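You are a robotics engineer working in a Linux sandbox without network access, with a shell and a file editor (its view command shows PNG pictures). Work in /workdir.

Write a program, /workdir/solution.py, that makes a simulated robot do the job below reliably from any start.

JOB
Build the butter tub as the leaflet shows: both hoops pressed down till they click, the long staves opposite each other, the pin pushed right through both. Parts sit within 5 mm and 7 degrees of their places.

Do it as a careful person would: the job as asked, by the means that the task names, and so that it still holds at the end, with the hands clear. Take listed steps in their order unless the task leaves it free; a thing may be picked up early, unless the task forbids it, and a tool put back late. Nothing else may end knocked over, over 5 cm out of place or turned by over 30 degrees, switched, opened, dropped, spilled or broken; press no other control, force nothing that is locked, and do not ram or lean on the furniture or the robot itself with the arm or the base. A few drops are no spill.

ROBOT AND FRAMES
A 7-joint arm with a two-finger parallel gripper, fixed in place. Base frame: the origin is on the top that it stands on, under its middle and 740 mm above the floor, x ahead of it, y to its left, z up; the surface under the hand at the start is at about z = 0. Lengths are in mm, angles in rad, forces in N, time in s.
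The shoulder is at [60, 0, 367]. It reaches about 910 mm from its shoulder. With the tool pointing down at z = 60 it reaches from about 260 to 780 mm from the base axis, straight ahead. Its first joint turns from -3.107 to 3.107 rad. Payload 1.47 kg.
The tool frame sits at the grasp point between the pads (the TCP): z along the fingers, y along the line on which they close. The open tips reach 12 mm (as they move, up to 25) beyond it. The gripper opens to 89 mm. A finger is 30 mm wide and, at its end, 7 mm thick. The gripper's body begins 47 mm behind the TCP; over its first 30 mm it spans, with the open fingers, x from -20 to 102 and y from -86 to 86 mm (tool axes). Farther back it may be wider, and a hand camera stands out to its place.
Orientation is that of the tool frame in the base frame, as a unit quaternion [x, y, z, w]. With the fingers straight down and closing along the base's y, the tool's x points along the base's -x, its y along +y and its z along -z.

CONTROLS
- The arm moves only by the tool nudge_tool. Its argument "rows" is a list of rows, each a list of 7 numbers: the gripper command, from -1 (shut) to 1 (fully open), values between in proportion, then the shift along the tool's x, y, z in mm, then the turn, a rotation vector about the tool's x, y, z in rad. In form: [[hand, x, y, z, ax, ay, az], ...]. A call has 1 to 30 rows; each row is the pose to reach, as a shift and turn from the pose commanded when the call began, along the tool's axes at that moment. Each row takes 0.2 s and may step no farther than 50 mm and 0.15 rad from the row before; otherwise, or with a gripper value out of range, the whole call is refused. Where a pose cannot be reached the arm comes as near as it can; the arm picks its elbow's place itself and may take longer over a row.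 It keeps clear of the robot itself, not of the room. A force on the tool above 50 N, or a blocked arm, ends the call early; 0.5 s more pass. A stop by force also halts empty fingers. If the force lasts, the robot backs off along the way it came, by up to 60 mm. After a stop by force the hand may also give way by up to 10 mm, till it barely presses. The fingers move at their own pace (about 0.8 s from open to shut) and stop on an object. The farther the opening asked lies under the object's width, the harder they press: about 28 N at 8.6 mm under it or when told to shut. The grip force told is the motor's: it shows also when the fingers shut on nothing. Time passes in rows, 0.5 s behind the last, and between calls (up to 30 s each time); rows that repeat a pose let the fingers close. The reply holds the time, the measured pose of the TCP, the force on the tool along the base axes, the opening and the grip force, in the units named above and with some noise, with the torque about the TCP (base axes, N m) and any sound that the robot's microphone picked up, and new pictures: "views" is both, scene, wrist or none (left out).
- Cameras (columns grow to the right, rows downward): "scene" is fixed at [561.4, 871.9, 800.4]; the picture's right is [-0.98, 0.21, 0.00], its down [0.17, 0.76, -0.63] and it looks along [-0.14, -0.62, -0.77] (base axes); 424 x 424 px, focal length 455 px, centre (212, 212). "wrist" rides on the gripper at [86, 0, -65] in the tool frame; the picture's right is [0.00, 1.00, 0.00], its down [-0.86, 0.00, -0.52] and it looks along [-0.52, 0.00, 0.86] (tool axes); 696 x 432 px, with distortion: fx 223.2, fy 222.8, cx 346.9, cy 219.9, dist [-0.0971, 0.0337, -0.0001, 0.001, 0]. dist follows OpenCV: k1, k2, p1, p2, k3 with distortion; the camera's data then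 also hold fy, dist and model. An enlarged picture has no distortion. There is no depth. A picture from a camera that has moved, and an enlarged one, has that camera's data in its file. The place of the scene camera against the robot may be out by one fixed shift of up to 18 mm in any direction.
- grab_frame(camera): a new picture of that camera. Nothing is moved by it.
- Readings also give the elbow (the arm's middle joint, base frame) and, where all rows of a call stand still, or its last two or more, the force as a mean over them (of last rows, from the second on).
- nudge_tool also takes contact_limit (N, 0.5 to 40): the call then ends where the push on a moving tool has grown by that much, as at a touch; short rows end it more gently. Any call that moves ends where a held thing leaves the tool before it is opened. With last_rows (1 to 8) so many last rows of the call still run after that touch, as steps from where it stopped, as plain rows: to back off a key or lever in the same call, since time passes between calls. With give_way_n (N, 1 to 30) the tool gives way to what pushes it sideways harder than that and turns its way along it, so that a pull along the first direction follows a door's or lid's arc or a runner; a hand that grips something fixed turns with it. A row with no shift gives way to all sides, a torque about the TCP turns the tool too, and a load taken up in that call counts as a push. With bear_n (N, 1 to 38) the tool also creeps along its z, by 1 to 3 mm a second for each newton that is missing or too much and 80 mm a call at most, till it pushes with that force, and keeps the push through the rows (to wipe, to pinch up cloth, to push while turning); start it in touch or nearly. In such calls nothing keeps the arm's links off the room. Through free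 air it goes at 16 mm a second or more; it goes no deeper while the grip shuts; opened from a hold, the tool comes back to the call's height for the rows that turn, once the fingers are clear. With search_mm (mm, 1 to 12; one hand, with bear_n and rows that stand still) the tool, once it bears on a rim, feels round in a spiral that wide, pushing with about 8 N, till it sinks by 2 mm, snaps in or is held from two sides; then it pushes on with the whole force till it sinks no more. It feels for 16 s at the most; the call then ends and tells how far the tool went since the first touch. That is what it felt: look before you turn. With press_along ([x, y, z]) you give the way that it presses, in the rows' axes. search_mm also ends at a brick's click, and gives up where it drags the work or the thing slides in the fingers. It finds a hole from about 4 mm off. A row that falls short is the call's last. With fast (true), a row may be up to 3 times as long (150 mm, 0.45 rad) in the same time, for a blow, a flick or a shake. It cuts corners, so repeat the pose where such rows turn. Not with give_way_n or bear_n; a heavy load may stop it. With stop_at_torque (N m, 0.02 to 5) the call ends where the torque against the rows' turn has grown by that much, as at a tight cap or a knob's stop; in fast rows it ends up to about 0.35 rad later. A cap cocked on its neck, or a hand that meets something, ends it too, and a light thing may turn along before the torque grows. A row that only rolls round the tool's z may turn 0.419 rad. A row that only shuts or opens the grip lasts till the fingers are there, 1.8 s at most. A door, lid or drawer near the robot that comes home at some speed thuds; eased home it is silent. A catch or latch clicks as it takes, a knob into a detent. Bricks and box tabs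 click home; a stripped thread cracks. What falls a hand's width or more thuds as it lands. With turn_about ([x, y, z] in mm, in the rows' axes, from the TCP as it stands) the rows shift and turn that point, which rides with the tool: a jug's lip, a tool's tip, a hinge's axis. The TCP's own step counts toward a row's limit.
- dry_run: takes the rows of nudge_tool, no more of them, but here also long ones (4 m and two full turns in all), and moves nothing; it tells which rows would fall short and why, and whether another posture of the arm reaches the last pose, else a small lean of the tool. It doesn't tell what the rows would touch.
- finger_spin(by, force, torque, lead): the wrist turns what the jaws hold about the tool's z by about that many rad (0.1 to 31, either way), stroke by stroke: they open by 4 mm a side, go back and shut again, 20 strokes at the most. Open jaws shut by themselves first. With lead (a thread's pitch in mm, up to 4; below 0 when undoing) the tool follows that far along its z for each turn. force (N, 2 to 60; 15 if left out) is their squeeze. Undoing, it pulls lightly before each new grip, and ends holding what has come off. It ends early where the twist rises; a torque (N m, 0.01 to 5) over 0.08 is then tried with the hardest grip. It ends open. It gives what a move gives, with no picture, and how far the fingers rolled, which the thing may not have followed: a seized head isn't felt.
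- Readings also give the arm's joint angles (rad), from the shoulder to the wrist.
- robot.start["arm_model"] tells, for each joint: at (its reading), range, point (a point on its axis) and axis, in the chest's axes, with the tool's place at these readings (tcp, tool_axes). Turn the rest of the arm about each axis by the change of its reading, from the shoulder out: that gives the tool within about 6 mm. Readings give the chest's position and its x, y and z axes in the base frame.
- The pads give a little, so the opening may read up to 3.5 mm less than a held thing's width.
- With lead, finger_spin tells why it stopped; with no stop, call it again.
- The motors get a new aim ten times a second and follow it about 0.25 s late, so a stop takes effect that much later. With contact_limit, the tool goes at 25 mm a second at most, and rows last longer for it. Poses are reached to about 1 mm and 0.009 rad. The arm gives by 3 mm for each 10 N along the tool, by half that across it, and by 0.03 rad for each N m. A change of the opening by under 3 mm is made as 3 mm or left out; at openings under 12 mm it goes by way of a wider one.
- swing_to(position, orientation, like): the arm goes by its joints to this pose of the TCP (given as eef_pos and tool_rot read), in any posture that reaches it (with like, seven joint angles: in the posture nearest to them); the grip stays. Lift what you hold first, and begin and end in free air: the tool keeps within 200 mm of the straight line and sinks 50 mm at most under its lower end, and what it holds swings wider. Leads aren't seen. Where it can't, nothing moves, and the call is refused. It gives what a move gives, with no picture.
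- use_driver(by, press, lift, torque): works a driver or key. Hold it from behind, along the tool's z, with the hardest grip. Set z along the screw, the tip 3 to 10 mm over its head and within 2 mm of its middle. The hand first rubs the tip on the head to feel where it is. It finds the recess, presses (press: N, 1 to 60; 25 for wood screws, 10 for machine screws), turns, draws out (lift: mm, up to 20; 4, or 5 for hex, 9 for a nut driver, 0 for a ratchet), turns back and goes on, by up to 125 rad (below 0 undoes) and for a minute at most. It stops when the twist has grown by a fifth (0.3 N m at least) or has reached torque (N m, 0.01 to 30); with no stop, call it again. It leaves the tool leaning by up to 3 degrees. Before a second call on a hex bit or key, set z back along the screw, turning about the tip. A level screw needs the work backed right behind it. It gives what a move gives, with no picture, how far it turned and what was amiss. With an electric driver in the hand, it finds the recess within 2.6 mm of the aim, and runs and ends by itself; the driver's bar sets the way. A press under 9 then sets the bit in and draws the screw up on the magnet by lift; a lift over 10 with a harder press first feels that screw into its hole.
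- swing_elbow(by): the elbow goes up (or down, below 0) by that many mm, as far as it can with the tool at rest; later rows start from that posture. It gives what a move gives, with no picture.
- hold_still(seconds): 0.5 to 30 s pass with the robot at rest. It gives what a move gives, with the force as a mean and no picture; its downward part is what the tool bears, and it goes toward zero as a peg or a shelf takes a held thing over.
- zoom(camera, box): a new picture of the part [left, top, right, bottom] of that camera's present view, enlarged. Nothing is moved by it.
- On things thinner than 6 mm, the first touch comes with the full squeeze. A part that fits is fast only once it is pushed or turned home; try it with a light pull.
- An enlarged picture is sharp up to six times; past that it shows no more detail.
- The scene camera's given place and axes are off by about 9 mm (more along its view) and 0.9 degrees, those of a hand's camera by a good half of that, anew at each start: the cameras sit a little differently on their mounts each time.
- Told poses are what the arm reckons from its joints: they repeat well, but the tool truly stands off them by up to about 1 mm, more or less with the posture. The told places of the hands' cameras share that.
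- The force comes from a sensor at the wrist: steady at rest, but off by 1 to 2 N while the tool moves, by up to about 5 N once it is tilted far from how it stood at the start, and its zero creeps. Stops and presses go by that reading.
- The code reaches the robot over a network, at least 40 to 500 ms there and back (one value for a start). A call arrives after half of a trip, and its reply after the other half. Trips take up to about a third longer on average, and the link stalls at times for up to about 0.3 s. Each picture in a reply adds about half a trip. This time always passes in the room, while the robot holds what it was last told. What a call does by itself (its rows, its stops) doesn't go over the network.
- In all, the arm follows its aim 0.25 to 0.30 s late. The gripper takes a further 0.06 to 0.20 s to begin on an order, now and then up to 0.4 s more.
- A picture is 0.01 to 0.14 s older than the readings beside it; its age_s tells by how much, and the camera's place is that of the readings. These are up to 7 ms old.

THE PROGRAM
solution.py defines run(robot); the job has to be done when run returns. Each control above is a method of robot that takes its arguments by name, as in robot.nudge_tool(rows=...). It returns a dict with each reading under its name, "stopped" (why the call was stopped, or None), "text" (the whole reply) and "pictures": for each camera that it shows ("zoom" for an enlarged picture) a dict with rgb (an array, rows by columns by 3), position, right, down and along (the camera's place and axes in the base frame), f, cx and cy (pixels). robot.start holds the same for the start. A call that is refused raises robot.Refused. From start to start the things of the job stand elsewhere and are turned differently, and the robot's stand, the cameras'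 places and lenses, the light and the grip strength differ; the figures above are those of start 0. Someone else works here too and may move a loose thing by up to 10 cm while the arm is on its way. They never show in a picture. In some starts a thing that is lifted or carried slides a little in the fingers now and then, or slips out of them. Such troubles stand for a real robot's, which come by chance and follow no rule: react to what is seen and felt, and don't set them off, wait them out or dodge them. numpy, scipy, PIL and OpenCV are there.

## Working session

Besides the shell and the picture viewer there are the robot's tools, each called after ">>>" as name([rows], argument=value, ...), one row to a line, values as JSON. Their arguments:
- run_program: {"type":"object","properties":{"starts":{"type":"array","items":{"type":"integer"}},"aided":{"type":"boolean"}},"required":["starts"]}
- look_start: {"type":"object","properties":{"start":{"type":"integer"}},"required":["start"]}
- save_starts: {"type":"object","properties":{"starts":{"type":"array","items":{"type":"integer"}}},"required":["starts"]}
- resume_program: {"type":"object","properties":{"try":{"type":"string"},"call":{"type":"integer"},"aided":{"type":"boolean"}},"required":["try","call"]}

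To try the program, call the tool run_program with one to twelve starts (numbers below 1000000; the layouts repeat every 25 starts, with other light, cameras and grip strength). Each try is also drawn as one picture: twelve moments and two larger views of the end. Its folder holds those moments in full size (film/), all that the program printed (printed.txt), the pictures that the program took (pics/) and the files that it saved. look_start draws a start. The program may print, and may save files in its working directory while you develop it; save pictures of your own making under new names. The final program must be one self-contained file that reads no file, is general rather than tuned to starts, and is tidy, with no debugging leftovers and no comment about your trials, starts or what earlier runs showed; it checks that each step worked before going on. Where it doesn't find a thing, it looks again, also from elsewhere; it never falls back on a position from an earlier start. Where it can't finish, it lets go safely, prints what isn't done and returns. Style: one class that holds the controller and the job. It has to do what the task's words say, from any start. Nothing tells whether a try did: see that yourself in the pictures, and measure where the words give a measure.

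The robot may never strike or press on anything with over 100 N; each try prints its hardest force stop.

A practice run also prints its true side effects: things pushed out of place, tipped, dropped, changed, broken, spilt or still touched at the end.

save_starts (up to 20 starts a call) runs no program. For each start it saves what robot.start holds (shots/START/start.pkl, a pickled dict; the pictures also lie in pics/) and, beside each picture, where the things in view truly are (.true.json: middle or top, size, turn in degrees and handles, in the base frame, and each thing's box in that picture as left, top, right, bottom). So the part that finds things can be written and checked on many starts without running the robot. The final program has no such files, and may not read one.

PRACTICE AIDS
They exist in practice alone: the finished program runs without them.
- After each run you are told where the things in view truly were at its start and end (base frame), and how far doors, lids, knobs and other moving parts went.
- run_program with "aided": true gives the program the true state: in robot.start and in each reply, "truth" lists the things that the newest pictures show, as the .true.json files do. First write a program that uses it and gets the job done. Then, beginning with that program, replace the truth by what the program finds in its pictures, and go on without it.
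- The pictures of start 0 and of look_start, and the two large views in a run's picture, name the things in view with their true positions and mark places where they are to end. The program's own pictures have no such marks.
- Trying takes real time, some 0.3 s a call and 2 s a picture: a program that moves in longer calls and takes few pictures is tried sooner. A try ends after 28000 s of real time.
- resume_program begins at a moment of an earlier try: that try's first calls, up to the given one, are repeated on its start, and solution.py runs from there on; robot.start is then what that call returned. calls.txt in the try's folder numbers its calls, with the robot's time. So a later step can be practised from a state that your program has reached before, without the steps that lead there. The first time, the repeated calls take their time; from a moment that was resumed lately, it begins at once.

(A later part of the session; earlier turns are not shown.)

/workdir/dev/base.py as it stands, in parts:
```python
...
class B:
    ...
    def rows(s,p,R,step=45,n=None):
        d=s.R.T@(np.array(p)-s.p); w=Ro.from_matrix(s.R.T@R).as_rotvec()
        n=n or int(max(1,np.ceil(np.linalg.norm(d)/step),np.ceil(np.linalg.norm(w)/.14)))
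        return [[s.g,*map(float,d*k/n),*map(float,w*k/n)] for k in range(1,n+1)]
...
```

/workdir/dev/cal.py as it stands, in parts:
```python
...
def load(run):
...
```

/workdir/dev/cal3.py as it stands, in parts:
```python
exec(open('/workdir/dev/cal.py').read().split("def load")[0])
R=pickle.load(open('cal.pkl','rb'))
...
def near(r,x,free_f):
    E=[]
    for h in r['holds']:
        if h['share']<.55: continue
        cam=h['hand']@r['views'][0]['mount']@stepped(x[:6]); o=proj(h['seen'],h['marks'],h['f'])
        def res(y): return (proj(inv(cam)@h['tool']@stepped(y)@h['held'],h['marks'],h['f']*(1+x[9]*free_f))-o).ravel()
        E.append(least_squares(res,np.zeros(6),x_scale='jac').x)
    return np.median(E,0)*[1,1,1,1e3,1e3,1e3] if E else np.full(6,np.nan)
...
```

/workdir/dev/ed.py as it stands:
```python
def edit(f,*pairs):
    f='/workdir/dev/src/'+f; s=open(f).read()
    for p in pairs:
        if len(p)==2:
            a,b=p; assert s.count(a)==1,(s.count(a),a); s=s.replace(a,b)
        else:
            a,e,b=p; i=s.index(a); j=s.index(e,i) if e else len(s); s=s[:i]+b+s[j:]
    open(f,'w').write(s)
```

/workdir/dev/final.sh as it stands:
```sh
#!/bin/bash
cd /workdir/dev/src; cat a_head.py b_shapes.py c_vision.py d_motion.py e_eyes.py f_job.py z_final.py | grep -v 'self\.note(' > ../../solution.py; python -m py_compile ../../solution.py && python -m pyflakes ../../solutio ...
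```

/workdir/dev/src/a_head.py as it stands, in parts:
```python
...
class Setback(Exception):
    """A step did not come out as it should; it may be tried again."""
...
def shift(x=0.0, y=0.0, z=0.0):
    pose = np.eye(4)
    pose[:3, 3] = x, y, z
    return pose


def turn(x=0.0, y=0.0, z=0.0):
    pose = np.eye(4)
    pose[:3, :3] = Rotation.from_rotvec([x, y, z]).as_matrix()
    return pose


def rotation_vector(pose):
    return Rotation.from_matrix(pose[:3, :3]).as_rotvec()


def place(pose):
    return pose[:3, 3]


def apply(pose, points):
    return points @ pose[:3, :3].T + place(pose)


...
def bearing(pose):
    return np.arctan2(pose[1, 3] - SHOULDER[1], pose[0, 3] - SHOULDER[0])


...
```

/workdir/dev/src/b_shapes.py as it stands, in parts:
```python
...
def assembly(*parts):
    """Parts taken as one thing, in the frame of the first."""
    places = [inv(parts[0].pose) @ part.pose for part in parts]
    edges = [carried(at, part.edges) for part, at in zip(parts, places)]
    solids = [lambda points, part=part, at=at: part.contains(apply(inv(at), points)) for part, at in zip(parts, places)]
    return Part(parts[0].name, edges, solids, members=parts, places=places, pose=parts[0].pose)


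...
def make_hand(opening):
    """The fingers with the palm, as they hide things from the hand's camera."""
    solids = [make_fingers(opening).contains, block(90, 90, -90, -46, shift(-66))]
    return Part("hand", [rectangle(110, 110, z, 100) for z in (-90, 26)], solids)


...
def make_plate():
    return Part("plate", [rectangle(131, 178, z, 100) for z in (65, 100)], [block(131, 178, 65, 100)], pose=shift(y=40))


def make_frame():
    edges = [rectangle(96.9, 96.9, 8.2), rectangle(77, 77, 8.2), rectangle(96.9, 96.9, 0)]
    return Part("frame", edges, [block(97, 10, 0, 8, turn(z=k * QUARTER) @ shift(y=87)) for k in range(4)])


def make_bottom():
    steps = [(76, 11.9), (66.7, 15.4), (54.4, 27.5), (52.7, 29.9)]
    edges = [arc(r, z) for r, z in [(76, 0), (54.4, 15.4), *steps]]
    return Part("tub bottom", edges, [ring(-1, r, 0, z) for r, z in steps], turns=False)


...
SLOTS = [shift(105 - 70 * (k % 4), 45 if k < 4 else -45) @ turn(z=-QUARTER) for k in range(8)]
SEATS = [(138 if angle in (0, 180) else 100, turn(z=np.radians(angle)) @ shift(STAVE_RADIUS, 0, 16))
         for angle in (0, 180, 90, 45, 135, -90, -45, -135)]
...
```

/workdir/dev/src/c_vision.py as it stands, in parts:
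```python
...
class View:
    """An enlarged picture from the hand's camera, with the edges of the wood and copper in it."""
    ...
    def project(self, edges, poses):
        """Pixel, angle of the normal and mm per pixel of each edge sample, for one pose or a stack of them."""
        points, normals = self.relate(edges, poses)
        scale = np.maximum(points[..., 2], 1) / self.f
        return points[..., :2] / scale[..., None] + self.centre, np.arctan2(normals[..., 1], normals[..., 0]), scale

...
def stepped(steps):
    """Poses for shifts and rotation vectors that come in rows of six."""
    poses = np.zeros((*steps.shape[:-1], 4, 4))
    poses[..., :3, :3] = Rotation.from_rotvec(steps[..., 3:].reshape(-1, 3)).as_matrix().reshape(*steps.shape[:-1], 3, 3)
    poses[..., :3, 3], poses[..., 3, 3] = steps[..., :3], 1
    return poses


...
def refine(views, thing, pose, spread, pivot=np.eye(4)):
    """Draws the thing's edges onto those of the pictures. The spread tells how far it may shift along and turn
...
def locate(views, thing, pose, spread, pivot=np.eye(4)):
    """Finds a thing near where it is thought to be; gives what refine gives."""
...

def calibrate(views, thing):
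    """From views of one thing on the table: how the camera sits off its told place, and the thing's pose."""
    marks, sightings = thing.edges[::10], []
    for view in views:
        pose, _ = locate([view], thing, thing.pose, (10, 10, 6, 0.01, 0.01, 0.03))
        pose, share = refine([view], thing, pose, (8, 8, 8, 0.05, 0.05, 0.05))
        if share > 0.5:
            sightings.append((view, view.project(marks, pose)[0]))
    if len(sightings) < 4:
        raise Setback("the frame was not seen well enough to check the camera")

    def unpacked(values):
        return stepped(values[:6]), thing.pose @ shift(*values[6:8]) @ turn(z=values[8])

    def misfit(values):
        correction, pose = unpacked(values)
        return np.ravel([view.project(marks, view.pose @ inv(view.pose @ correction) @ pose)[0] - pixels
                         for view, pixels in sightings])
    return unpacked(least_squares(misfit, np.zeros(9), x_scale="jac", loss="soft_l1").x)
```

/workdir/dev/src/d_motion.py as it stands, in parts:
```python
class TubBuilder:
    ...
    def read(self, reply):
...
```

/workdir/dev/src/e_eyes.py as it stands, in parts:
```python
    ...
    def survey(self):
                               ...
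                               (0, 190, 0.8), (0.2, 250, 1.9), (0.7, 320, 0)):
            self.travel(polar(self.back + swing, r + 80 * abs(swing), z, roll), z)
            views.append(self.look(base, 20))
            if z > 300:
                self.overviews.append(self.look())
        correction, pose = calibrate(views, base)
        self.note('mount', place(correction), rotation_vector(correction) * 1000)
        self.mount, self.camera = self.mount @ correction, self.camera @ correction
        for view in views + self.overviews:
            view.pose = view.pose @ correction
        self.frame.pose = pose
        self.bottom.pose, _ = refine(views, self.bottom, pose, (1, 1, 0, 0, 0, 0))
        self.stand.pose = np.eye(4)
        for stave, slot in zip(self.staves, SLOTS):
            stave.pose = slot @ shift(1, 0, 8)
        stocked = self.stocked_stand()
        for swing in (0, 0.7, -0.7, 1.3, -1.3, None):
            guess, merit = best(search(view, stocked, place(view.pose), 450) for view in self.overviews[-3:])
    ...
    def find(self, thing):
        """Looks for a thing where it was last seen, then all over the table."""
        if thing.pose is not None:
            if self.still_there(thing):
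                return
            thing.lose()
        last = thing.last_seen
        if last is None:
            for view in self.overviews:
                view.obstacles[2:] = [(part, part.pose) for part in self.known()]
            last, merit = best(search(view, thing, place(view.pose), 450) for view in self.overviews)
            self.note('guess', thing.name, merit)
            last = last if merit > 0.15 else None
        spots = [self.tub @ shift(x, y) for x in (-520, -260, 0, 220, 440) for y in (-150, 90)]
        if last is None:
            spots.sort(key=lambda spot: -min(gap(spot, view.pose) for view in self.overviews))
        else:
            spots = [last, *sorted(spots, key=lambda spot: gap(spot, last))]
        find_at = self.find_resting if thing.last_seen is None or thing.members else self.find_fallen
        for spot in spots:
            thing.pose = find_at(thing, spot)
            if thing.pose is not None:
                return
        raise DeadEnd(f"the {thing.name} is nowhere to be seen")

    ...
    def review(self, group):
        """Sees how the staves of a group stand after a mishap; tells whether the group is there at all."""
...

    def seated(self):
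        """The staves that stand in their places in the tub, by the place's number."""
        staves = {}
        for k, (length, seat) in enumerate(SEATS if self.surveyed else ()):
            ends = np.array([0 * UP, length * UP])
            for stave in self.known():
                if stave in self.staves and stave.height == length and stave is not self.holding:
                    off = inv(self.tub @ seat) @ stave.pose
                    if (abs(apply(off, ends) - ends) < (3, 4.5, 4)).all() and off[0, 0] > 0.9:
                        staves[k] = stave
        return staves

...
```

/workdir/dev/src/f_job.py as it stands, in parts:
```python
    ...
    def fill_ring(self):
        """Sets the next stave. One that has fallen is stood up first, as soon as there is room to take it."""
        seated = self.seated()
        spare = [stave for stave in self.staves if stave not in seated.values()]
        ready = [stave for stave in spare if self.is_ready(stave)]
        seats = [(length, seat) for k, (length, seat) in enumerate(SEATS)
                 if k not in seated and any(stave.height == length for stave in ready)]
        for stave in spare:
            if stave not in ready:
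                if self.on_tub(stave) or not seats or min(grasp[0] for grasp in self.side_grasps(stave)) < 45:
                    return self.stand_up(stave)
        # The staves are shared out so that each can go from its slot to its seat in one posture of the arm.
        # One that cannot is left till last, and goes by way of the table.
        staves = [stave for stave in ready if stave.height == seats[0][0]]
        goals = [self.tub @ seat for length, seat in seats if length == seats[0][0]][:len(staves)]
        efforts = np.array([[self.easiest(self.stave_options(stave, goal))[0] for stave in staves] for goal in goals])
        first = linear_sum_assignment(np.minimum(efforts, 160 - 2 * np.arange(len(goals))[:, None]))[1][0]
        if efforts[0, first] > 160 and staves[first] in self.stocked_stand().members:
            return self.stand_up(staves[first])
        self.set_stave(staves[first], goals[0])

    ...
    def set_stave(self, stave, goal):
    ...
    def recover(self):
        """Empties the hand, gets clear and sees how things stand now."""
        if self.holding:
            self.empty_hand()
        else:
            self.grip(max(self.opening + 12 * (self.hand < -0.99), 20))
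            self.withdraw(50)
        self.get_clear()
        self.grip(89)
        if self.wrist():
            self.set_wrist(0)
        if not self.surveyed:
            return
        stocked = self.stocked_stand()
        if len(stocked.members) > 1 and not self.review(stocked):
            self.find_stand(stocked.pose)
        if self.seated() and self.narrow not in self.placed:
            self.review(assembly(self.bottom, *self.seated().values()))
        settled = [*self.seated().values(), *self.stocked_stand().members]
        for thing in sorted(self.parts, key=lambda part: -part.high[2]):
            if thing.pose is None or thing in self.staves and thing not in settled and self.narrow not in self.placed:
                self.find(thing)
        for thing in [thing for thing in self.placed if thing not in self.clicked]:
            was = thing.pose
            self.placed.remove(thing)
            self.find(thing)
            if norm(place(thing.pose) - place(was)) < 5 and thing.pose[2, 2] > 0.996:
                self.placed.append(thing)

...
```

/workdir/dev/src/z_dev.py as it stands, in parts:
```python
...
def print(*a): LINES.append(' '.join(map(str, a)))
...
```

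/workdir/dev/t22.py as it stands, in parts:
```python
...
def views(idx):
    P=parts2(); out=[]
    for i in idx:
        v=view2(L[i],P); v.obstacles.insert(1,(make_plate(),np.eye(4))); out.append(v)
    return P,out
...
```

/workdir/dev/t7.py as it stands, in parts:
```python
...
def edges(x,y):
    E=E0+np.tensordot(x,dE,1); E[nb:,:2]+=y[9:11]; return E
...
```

```bash
cd /workdir/dev; cp -r src src_v2; cat > /tmp/e3.py <<'EOF'
import sys; sys.path.insert(0,'/workdir/dev')
from ed import edit
edit('c_vision.py',
 ('def calibrate(views, thing):', None, '''def calibrate(views, thing):
    """From views of one thing on the table: how the camera sits off its told place, and the thing's pose. The hand
    may be a little askew too, in all views alike against the arm's plane and in each by itself. Rights the views."""
    marks, sightings = thing.edges[::10], {}
    for view in views:
        pose, _ = locate([view], thing, thing.pose, (10, 10, 6, 0.01, 0.01, 0.03))
        pose, share = refine([view], thing, pose, (8, 8, 8, 0.05, 0.05, 0.05))
        if share > 0.5:
            sightings[view] = view.project(marks, pose)[0]
    if len(sightings) < 4:
        raise Setback("the frame was not seen well enough to check the camera")

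    def unpacked(values):
        correction, cameras = stepped(values[:6]), {}
        for view, own in zip(views, values[11:].reshape(-1, 3)):
            plane = shift(*place(view.hand)) @ turn(z=bearing(view.hand))
            cameras[view] = plane @ turn(*0.005 * values[9:11]) @ turn(*0.002 * own) @ inv(plane) @ view.pose @ correction
        return correction, thing.pose @ shift(*values[6:8]) @ turn(z=values[8]), cameras

    def misfit(values):
        _, pose, cameras = unpacked(values)
        offs = [view.project(marks, view.pose @ inv(cameras[view]) @ pose)[0] - pixels for view, pixels in sightings.items()]
        return np.r_[np.ravel(offs) / 2, values[9:]]
    correction, pose, cameras = unpacked(least_squares(misfit, np.zeros(11 + 3 * len(views)), x_scale="jac", loss="soft_l1").x)
    for view in views:
        view.pose = cameras[view]
    return correction, pose
'''))
edit('e_eyes.py',
 ("        for view in views + self.overviews:\n","        for view in self.overviews:\n"),
 ('''    def seated(self):
        """The staves that stand in their places in the tub, by the place's number."""''',
  '''    def seated(self, tolerance=4.5):
        """The staves that stand in their places in the tub, by the place's number."""'''),
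 ("if (abs(apply(off, ends) - ends) < (3, 4.5, 4)).all() and off[0, 0] > 0.9:","if abs(apply(off, ends) - ends).max() < tolerance and off[0, 0] > 0.9:"))
edit('f_job.py',
 ("""        # The staves are shared out""","""        for k, stave in self.seated(ROUGHLY).items():
            if k not in seated and stave in ready:
                return self.set_stave(stave, self.tub @ SEATS[k][1])
        # The staves are shared out"""),
 ("""        if self.seated() and self.narrow not in self.placed:
            self.review(assembly(self.bottom, *self.seated().values()))
""","""        if self.seated(ROUGHLY) and self.narrow not in self.placed:
            self.review(assembly(self.bottom, *self.seated(ROUGHLY).values()))
"""))
edit('b_shapes.py',
 ("SEATS = [(138","ROUGHLY = 12.0  # a stave this near its seat takes it up, though it may have to be set again\nSEATS = [(138"))
EOF
python /tmp/e3.py; sed -n 165,178p src/b_shapes.py; awk 'length>125 {print FILENAME": "FNR": "length}' src/[a-f]_*.py
cat > cal6.py <<'EOF'
import os; os.environ['OPENBLAS_NUM_THREADS']='1'
exec(open('/workdir/dev/cal3.py').read().rsplit("if __name__",1)[0])
import time
def job(r):
    P=pickle.load(open(f"/workdir/runs/{r['run']}/log.pkl",'rb')); L=P['log']; plate=make_plate()
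    frame,bottom=make_frame(),make_bottom(); frame.pose=bottom.pose=np.eye(4); base=assembly(frame,bottom); frame.pose=bottom.pose=None
    def view(e):
        p=dict(e['pic']); p['rgb']=cv2.imdecode(p['rgb'],1)
        v=View(p,e['tool'],e['mount']); v.obstacles=[(make_hand(e['opening']),e['tool']),(plate,plate.pose)]; return v
    base.pose=r['base']@shift(3,-3); views=[view(e) for e in L[:14] if e['name']=='frame'][:6]
    t=time.time(); c,pose=calibrate(views,base); t=time.time()-t
    b,s=refine(views,bottom,pose,(1,1,0,0,0,0))
    return np.r_[near(r,np.r_[place(c),rotation_vector(c),np.zeros(4)],0),(place(b)-r['truth'])[:2],s,t]
from multiprocessing import Pool
with Pool(2) as p: rows=np.array(p.map(job,R,1))
np.set_printoptions(precision=2); print(rows[0],'\nmean',np.nanmean(rows,0),'\nsd',np.nanstd(rows,0),'\nmax',np.nanmax(abs(rows-np.nanmean(rows,0)),0))
EOF
time python cal6.py
```

```text
STAVE_RADIUS = 60.45
STAVE_HALF_ANGLE = np.radians(22)
HOLE_HEIGHT = 116.5
PIN_ON_TABLE = shift(z=6.3) @ turn(y=-0.028)
PIN_ON_REST = shift(3, 0, 22.2)
SLOTS = [shift(105 - 70 * (k % 4), 45 if k < 4 else -45) @ turn(z=-QUARTER) for k in range(8)]
ROUGHLY = 12.0  # a stave this near its seat takes it up, though it may have to be set again
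SEATS = [(138 if angle in (0, 180) else 100, turn(z=np.radians(angle)) @ shift(STAVE_RADIUS, 0, 16))
         for angle in (0, 180, 90, 45, 135, -90, -45, -135)]


def make_stave(length):
src/c_vision.py: 295: 127
src/e_eyes0.py: 14: 136
src/f_job.py: 317: 133
[-0.94  0.24 -0.85  5.31  8.58  8.93  0.86 -0.27  0.74  1.74] 
mean [-0.41 -0.   -0.12  0.73  0.88  1.8   0.23  0.05  0.74  1.6 ] 
sd [0.39 0.26 0.6  3.01 2.72 4.65 0.31 0.28 0.03 0.07] 
max [ 1.33  0.55  2.78  8.15  7.7  12.01  0.74  0.81  0.08  0.19]
real	0m51.609s
user	1m34.227s
sys	0m3.312s
```

```bash
cd /workdir/dev; cat > /tmp/e4.py <<'EOF'
import sys; sys.path.insert(0,'/workdir/dev')
from ed import edit
edit('c_vision.py',
 ("""    correction, pose, cameras = unpacked(least_squares(misfit, np.zeros(11 + 3 * len(views)), x_scale="jac", loss="soft_l1").x)
""","""    fit = least_squares(misfit, np.zeros(11 + 3 * len(views)), x_scale="jac", loss="soft_l1")
    correction, pose, cameras = unpacked(fit.x)
"""))
EOF
python /tmp/e4.py; ./final.sh 2>/dev/null; cp ../solution.py solution_v3.py; diff solution_v2.py solution_v3.py
```

```text
1780 ../../solution.py
0
303a304
> ROUGHLY = 12.0  # a stave this near its seat takes it up, though it may have to be set again
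639,640c640,642
<     """From views of one thing on the table: how the camera sits off its told place, and the thing's pose."""
<     marks, sightings = thing.edges[::10], []
---
>     """From views of one thing on the table: how the camera sits off its told place, and the thing's pose. The hand
>     may be a little askew too, in all views alike against the arm's plane and in each by itself. Rights the views."""
>     marks, sightings = thing.edges[::10], {}
645c647
<             sightings.append((view, view.project(marks, pose)[0]))
---
>             sightings[view] = view.project(marks, pose)[0]
650c652,656
<         return stepped(values[:6]), thing.pose @ shift(*values[6:8]) @ turn(z=values[8])
---
>         correction, cameras = stepped(values[:6]), {}
>         for view, own in zip(views, values[11:].reshape(-1, 3)):
>             plane = shift(*place(view.hand)) @ turn(z=bearing(view.hand))
>             cameras[view] = plane @ turn(*0.005 * values[9:11]) @ turn(*0.002 * own) @ inv(plane) @ view.pose @ correction
>         return correction, thing.pose @ shift(*values[6:8]) @ turn(z=values[8]), cameras
653,656c659,666
<         correction, pose = unpacked(values)
<         return np.ravel([view.project(marks, view.pose @ inv(view.pose @ correction) @ pose)[0] - pixels
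<                          for view, pixels in sightings])
<     return unpacked(least_squares(misfit, np.zeros(9), x_scale="jac", loss="soft_l1").x)
---
>         _, pose, cameras = unpacked(values)
>         offs = [view.project(marks, view.pose @ inv(cameras[view]) @ pose)[0] - pixels for view, pixels in sightings.items()]
>         return np.r_[np.ravel(offs) / 2, values[9:]]
>     fit = least_squares(misfit, np.zeros(11 + 3 * len(views)), x_scale="jac", loss="soft_l1")
>     correction, pose, cameras = unpacked(fit.x)
>     for view in views:
>         view.pose = cameras[view]
>     return correction, pose
975c985
<         for view in views + self.overviews:
---
>         for view in self.overviews:
1172c1182
<     def seated(self):
---
>     def seated(self, tolerance=4.5):
1180c1190
<                     if (abs(apply(off, ends) - ends) < (3, 4.5, 4)).all() and off[0, 0] > 0.9:
---
>                     if abs(apply(off, ends) - ends).max() < tolerance and off[0, 0] > 0.9:
1470a1481,1483
>         for k, stave in self.seated(ROUGHLY).items():
>             if k not in seated and stave in ready:
>                 return self.set_stave(stave, self.tub @ SEATS[k][1])
1703,1704c1716,1717
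<         if self.seated() and self.narrow not in self.placed:
<             self.review(assembly(self.bottom, *self.seated().values()))
---
>         if self.seated(ROUGHLY) and self.narrow not in self.placed:
>             self.review(assembly(self.bottom, *self.seated(ROUGHLY).values()))
```

>>> run_program(starts=[735,752,755,758,761,764,767,770])

```text
start 735: the program ran to its end; ended at 1229 s after 741 calls; force stops 0; side effects: none; picture: runs/083_start735/film.png
truly, at the start (base frame, mm): long stave middle [306.0, 323.0, 77.0], turned -90.0 degrees; short stave middle [216.0, 324.0, 58.0], turned -90.0 degrees; short stave middle [215.0, 254.0, 58.0], turned -90.0 degrees; short stave middle [215.0, 184.0, 58.0], turned -90.0 degrees; long stave middle [304.0, 113.0, 77.0], turned -90.0 degrees; short stave middle [215.0, 114.0, 58.0], turned -90.0 degrees; short stave middle [305.0, 253.0, 58.0], turned -90.0 degrees; short stave middle [305.0, 183.0, 58.0], turned -90.0 degrees; tub lid middle [285.0, 489.0, 17.0], turned 68.0 degrees; locking pin middle [462.0, -257.0, 22.0], turned -53.0 degrees; wide hoop middle [182.0, -260.0, 14.0], turned -85.0 degrees; narrow hoop middle [191.0, -462.0, 10.0], turned -95.0 degrees; tub leaflet middle [548.0, 74.0, 133.0], turned -93.0 degrees; stave stand middle [260.0, 219.0, 11.0], turned -90.0 degrees; juniper billet middle [590.0, 450.0, 20.0], turned -87.0 degrees
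truly, at the end (base frame, mm): long stave middle [272.0, -11.0, 85.0], turned 179.0 degrees; short stave middle [313.0, -29.0, 66.0], turned 135.0 degrees; short stave middle [229.0, -28.0, 66.0], turned -134.0 degrees; long stave middle [271.0, -131.0, 85.0], turned 0.0 degrees; short stave middle [211.0, -70.0, 66.0], turned -91.0 degrees; short stave middle [314.0, -112.0, 66.0], turned 46.0 degrees; short stave middle [230.0, -114.0, 66.0], turned -45.0 degrees; tub lid middle [271.0, -71.0, 127.0], turned -91.0 degrees; locking pin middle [270.0, -70.0, 131.0], turned -90.0 degrees; wide hoop middle [271.0, -71.0, 26.0], turned -56.0 degrees; narrow hoop middle [271.0, -71.0, 104.0], turned -67.0 degrees; tub bottom middle [271.0, -71.0, 15.0], turned -90.0 degrees; pin rest middle [460.0, -255.0, 12.0], turned -53.0 degrees; tub leaflet middle [548.0, 74.0, 133.0], turned -93.0 degrees
Setback: the stave caught on the way down
The tub is built.

start 752: the program ran to its end; ended at 1259 s after 788 calls; force stops 0; side effects: none; picture: runs/083_start752/film.png
truly, at the start (base frame, mm): long stave middle [707.0, 227.0, 77.0], turned -135.0 degrees; short stave middle [643.0, 290.0, 58.0], turned -135.0 degrees; short stave middle [594.0, 241.0, 58.0], turned -135.0 degrees; short stave middle [544.0, 191.0, 58.0], turned -135.0 degrees; long stave middle [559.0, 78.0, 77.0], turned -135.0 degrees; short stave middle [495.0, 141.0, 58.0], turned -135.0 degrees; short stave middle [658.0, 177.0, 58.0], turned -135.0 degrees; short stave middle [608.0, 128.0, 58.0], turned -135.0 degrees; tub lid middle [706.0, 436.0, 17.0], turned -38.0 degrees; locking pin middle [399.0, -272.0, 22.0], turned -126.0 degrees; wide hoop middle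 [244.0, -140.0, 14.0], turned -131.0 degrees; narrow hoop middle [58.0, -247.0, 10.0], turned -113.0 degrees; stave stand middle [601.0, 184.0, 11.0], turned -135.0 degrees; tub bottom middle [389.0, 7.0, 15.0], turned -135.0 degrees; tub leaflet middle [686.0, -99.0, 133.0], turned -134.0 degrees
truly, at the end (base frame, mm): long stave middle [347.0, -35.0, 85.0], turned -46.0 degrees; short stave middle [390.0, 67.0, 66.0], turned 180.0 degrees; short stave middle [330.0, 8.0, 66.0], turned -90.0 degrees; short stave middle [348.0, 49.0, 66.0], turned -135.0 degrees; long stave middle [433.0, 49.0, 85.0], turned 134.0 degrees; short stave middle [448.0, 6.0, 66.0], turned 90.0 degrees; short stave middle [390.0, -52.0, 66.0], turned 0.0 degrees; tub lid middle [389.0, 6.0, 127.0], turned -135.0 degrees; locking pin middle [387.0, 5.0, 131.0], turned -137.0 degrees; wide hoop middle [389.0, 7.0, 26.0], turned -131.0 degrees; narrow hoop middle [389.0, 7.0, 104.0], turned -83.0 degrees; tub bottom middle [389.0, 7.0, 15.0], turned -135.0 degrees; pin rest middle [402.0, -269.0, 12.0], turned -126.0 degrees; tub leaflet middle [686.0, -99.0, 133.0], turned -134.0 degrees
Setback: the long stave slipped out
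The tub is built.

start 755: the program ran to its end; ended at 1084 s after 702 calls; force stops 0; side effects: none; picture: runs/083_start755/film.png
truly, at the start (base frame, mm): long stave middle [502.0, 208.0, 77.0], turned -123.0 degrees; short stave middle [426.0, 257.0, 58.0], turned -123.0 degrees; short stave middle [388.0, 198.0, 58.0], turned -123.0 degrees; short stave middle [350.0, 139.0, 58.0], turned -123.0 degrees; long stave middle [388.0, 31.0, 77.0], turned -123.0 degrees; short stave middle [312.0, 80.0, 58.0], turned -123.0 degrees; short stave middle [464.0, 149.0, 58.0], turned -123.0 degrees; short stave middle [426.0, 90.0, 58.0], turned -123.0 degrees; tub lid middle [687.0, 229.0, 17.0], turned -95.0 degrees; locking pin middle [235.0, -335.0, 22.0], turned -140.0 degrees; wide hoop middle [146.0, -207.0, 14.0], turned -137.0 degrees; stave stand middle [407.0, 144.0, 11.0], turned -123.0 degrees; tub leaflet middle [591.0, -196.0, 133.0], turned -134.0 degrees; tub bottom middle [283.0, -99.0, 15.0], turned -135.0 degrees
truly, at the end (base frame, mm): long stave middle [242.0, -141.0, 85.0], turned -45.0 degrees; short stave middle [242.0, -56.0, 66.0], turned -136.0 degrees; short stave middle [224.0, -99.0, 66.0], turned -90.0 degrees; short stave middle [284.0, -40.0, 66.0], turned -180.0 degrees; long stave middle [326.0, -57.0, 85.0], turned 135.0 degrees; short stave middle [284.0, -158.0, 66.0], turned -1.0 degrees; tub lid middle [284.0, -100.0, 127.0], turned -135.0 degrees; locking pin middle [284.0, -99.0, 131.0], turned -136.0 degrees; wide hoop middle [283.0, -99.0, 26.0], turned -107.0 degrees; narrow hoop middle [283.0, -99.0, 104.0], turned -128.0 degrees; tub bottom middle [283.0, -99.0, 15.0], turned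 -135.0 degrees; pin rest middle [238.0, -333.0, 12.0], turned -140.0 degrees; tub leaflet middle [591.0, -196.0, 133.0], turned -134.0 degrees
Setback: the narrow hoop is no longer where it was
The tub is built.

start 758: the program ran to its end; ended at 986 s after 680 calls; force stops 0; side effects: none; picture: runs/083_start758/film.png
truly, at the start (base frame, mm): long stave middle [516.0, 169.0, 77.0], turned -150.0 degrees; short stave middle [472.0, 247.0, 58.0], turned -150.0 degrees; short stave middle [411.0, 212.0, 58.0], turned -150.0 degrees; short stave middle [350.0, 177.0, 58.0], turned -150.0 degrees; long stave middle [334.0, 65.0, 77.0], turned -150.0 degrees; short stave middle [289.0, 143.0, 58.0], turned -150.0 degrees; short stave middle [455.0, 134.0, 58.0], turned -150.0 degrees; short stave middle [394.0, 99.0, 58.0], turned -150.0 degrees; tub lid middle [679.0, 145.0, 17.0], turned 45.0 degrees; locking pin middle [231.0, -357.0, 22.0], turned -112.0 degrees; wide hoop middle [143.0, -235.0, 14.0], turned -130.0 degrees; narrow hoop middle [-44.0, -295.0, 10.0], turned -129.0 degrees; stave stand middle [402.0, 156.0, 11.0], turned -150.0 degrees; tub bottom middle [283.0, -99.0, 15.0], turned -135.0 degrees; tub leaflet middle [522.0, -183.0, 133.0], turned -143.0 degrees
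truly, at the end (base frame, mm): long stave middle [327.0, -58.0, 85.0], turned 134.0 degrees; short stave middle [343.0, -100.0, 66.0], turned 89.0 degrees; short stave middle [326.0, -141.0, 66.0], turned 45.0 degrees; short stave middle [284.0, -158.0, 66.0], turned 1.0 degrees; long stave middle [242.0, -140.0, 85.0], turned -45.0 degrees; short stave middle [285.0, -40.0, 66.0], turned 180.0 degrees; short stave middle [243.0, -57.0, 66.0], turned -135.0 degrees; short stave middle [226.0, -99.0, 66.0], turned -91.0 degrees; tub lid middle [284.0, -98.0, 127.0], turned -135.0 degrees; locking pin middle [283.0, -98.0, 131.0], turned -136.0 degrees; wide hoop middle [284.0, -99.0, 26.0], turned -101.0 degrees; narrow hoop middle [284.0, -99.0, 104.0], turned -99.0 degrees; tub bottom middle [284.0, -99.0, 15.0], turned -135.0 degrees; pin rest middle [233.0, -354.0, 12.0], turned -112.0 degrees; tub leaflet middle [522.0, -183.0, 133.0], turned -143.0 degrees
Setback: it found no way there; nothing moved
The tub is built.

start 761: the program ran to its end; ended at 1117 s after 652 calls; force stops 0; side effects: none; picture: runs/083_start761/film.png
truly, at the start (base frame, mm): long stave middle [611.0, -314.0, 77.0], turned 178.0 degrees; short stave middle [614.0, -224.0, 58.0], turned 178.0 degrees; short stave middle [544.0, -222.0, 58.0], turned 178.0 degrees; short stave middle [474.0, -220.0, 58.0], turned 178.0 degrees; long stave middle [401.0, -308.0, 77.0], turned 178.0 degrees; short stave middle [404.0, -218.0, 58.0], turned 178.0 degrees; short stave middle [541.0, -312.0, 58.0], turned 178.0 degrees; short stave middle [471.0, -310.0, 58.0], turned 178.0 degrees; tub lid middle [691.0, -57.0, 17.0], turned 99.0 degrees; locking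 pin middle [35.0, -372.0, 22.0], turned -177.0 degrees; wide hoop middle [40.0, -239.0, 14.0], turned 155.0 degrees; narrow hoop middle [-177.0, -233.0, 10.0], turned 166.0 degrees; tub bottom middle [230.0, -270.0, 15.0], turned -180.0 degrees; tub leaflet middle [296.0, -538.0, 133.0], turned 176.0 degrees; pin rest middle [39.0, -372.0, 12.0], turned -177.0 degrees; stave stand middle [507.0, -266.0, 11.0], turned 178.0 degrees
truly, at the end (base frame, mm): long stave middle [290.0, -271.0, 85.0], turned 89.0 degrees; short stave middle [273.0, -230.0, 66.0], turned 135.0 degrees; short stave middle [230.0, -212.0, 66.0], turned 180.0 degrees; long stave middle [171.0, -271.0, 85.0], turned -90.0 degrees; short stave middle [188.0, -230.0, 66.0], turned -135.0 degrees; short stave middle [230.0, -330.0, 66.0], turned 0.0 degrees; short stave middle [189.0, -312.0, 66.0], turned -45.0 degrees; tub lid middle [230.0, -271.0, 127.0], turned 0.0 degrees; locking pin middle [231.0, -270.0, 131.0], turned 180.0 degrees; wide hoop middle [230.0, -270.0, 26.0], turned -176.0 degrees; narrow hoop middle [230.0, -270.0, 104.0], turned -165.0 degrees; tub bottom middle [230.0, -270.0, 15.0], turned 180.0 degrees; pin rest middle [38.0, -372.0, 12.0], turned -177.0 degrees; tub leaflet middle [296.0, -538.0, 133.0], turned 176.0 degrees
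The tub is built.

start 764: the program ran to its end; ended at 1485 s after 859 calls; force stops 0; side effects: none; picture: runs/083_start764/film.png
truly, at the start (base frame, mm): long stave middle [692.0, 90.0, 77.0], turned -139.0 degrees; short stave middle [633.0, 157.0, 58.0], turned -139.0 degrees; short stave middle [580.0, 111.0, 58.0], turned -139.0 degrees; short stave middle [527.0, 66.0, 58.0], turned -139.0 degrees; long stave middle [533.0, -48.0, 77.0], turned -139.0 degrees; short stave middle [474.0, 20.0, 58.0], turned -139.0 degrees; short stave middle [639.0, 44.0, 58.0], turned -139.0 degrees; short stave middle [586.0, -2.0, 58.0], turned -139.0 degrees; tub lid middle [688.0, 350.0, 17.0], turned -101.0 degrees; locking pin middle [316.0, -234.0, 22.0], turned -140.0 degrees; wide hoop middle [167.0, -180.0, 14.0], turned -117.0 degrees; narrow hoop middle [8.0, -299.0, 10.0], turned -149.0 degrees; pin rest middle [319.0, -232.0, 12.0], turned -140.0 degrees; tub leaflet middle [597.0, -208.0, 133.0], turned -134.0 degrees; juniper billet middle [276.0, -559.0, 28.0], turned -137.0 degrees; tub bottom middle [318.0, -64.0, 15.0], turned -135.0 degrees
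truly, at the end (base frame, mm): long stave middle [360.0, -21.0, 85.0], turned 135.0 degrees; short stave middle [260.0, -63.0, 66.0], turned -90.0 degrees; long stave middle [276.0, -105.0, 85.0], turned -45.0 degrees; short stave middle [318.0, -5.0, 66.0], turned 180.0 degrees; short stave middle [318.0, -123.0, 66.0], turned 0.0 degrees; short stave middle [276.0, -21.0, 66.0], turned -135.0 degrees; tub lid middle [318.0, -64.0, 127.0], turned -135.0 degrees; locking pin middle [319.0, -63.0, 131.0], turned -135.0 degrees; wide hoop middle [318.0, -63.0, 26.0], turned -88.0 degrees; narrow hoop middle [318.0, -63.0, 104.0], turned -117.0 degrees; tub bottom middle [318.0, -63.0, 15.0], turned -135.0 degrees; pin rest middle [319.0, -232.0, 12.0], turned -140.0 degrees; tub leaflet middle [597.0, -208.0, 133.0], turned -134.0 degrees
Setback: the long stave slipped out
Setback: the fingers did not close on the long stave
The tub is built.

start 767: the program ran to its end; ended at 992 s after 678 calls; force stops 0; side effects: none; picture: runs/083_start767/film.png
truly, at the start (base frame, mm): long stave middle [699.0, 149.0, 77.0], turned -152.0 degrees; short stave middle [656.0, 228.0, 58.0], turned -152.0 degrees; short stave middle [594.0, 195.0, 58.0], turned -152.0 degrees; short stave middle [533.0, 162.0, 58.0], turned -152.0 degrees; long stave middle [513.0, 50.0, 77.0], turned -152.0 degrees; short stave middle [471.0, 129.0, 58.0], turned -152.0 degrees; short stave middle [637.0, 115.0, 58.0], turned -152.0 degrees; short stave middle [575.0, 82.0, 58.0], turned -152.0 degrees; tub lid middle [759.0, 297.0, 17.0], turned -131.0 degrees; locking pin middle [280.0, -408.0, 7.0], turned 52.0 degrees; wide hoop middle [226.0, -143.0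, 14.0], turned -138.0 degrees; narrow hoop middle [49.0, -273.0, 10.0], turned -154.0 degrees; stave stand middle [585.0, 139.0, 11.0], turned -152.0 degrees; tub bottom middle [354.0, -28.0, 15.0], turned -135.0 degrees; tub leaflet middle [619.0, -191.0, 133.0], turned -138.0 degrees
truly, at the end (base frame, mm): long stave middle [396.0, 13.0, 85.0], turned 135.0 degrees; short stave middle [354.0, 31.0, 66.0], turned -180.0 degrees; short stave middle [311.0, 14.0, 66.0], turned -135.0 degrees; short stave middle [295.0, -29.0, 66.0], turned -90.0 degrees; long stave middle [311.0, -71.0, 85.0], turned -46.0 degrees; short stave middle [412.0, -28.0, 66.0], turned 90.0 degrees; short stave middle [395.0, -71.0, 66.0], turned 45.0 degrees; short stave middle [353.0, -87.0, 66.0], turned -1.0 degrees; tub lid middle [354.0, -29.0, 127.0], turned -135.0 degrees; locking pin middle [353.0, -29.0, 131.0], turned -135.0 degrees; wide hoop middle [353.0, -29.0, 26.0], turned -139.0 degrees; narrow hoop middle [353.0, -29.0, 104.0], turned -124.0 degrees; tub bottom middle [353.0, -29.0, 15.0], turned -135.0 degrees; pin rest middle [284.0, -269.0, 12.0], turned -135.0 degrees; tub leaflet middle [619.0, -191.0, 133.0], turned -138.0 degrees; stave stand middle [557.0, 120.0, 11.0], turned -147.0 degrees
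The tub is built.

start 770: the program ran to its end; ended at 1281 s after 684 calls; force stops 0; side effects: none; picture: runs/083_start770/film.png
truly, at the start (base frame, mm): long stave middle [554.0, 291.0, 77.0], turned -118.0 degrees; short stave middle [475.0, 333.0, 58.0], turned -118.0 degrees; short stave middle [442.0, 271.0, 58.0], turned -118.0 degrees; short stave middle [410.0, 208.0, 58.0], turned -118.0 degrees; long stave middle [457.0, 105.0, 77.0], turned -118.0 degrees; short stave middle [378.0, 146.0, 58.0], turned -118.0 degrees; short stave middle [522.0, 229.0, 58.0], turned -118.0 degrees; short stave middle [490.0, 167.0, 58.0], turned -118.0 degrees; tub lid middle [712.0, 359.0, 17.0], turned 167.0 degrees; locking pin middle [269.0, -254.0, 22.0], turned -155.0 degrees; wide hoop middle [167.0, -140.0, 14.0], turned -136.0 degrees; narrow hoop middle [31.0, -286.0, 10.0], turned -114.0 degrees; stave stand middle [466.0, 219.0, 11.0], turned -118.0 degrees
truly, at the end (base frame, mm): long stave middle [395.0, 13.0, 85.0], turned 136.0 degrees; short stave middle [353.0, 31.0, 66.0], turned -180.0 degrees; short stave middle [294.0, -29.0, 66.0], turned -90.0 degrees; short stave middle [312.0, 13.0, 66.0], turned -136.0 degrees; long stave middle [311.0, -71.0, 85.0], turned -45.0 degrees; short stave middle [396.0, -71.0, 66.0], turned 45.0 degrees; short stave middle [353.0, -87.0, 66.0], turned 0.0 degrees; tub lid middle [354.0, -29.0, 127.0], turned 45.0 degrees; locking pin middle [353.0, -28.0, 131.0], turned -135.0 degrees; wide hoop middle [353.0, -29.0, 26.0], turned -108.0 degrees; narrow hoop middle [353.0, -29.0, 104.0], turned -84.0 degrees; tub bottom middle [353.0, -29.0, 15.0], turned -135.0 degrees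; pin rest middle [273.0, -253.0, 12.0], turned -155.0 degrees; tub leaflet middle [590.0, -189.0, 133.0], turned -134.0 degrees
The tub is built.
```

```bash
cd /workdir; cmp solution.py dev/solution_v3.py && cmp solution.py runs/083_start770/solution.py && echo same build; ls runs | tail -3
```

```text
same build
083_start764
083_start767
083_start770
```

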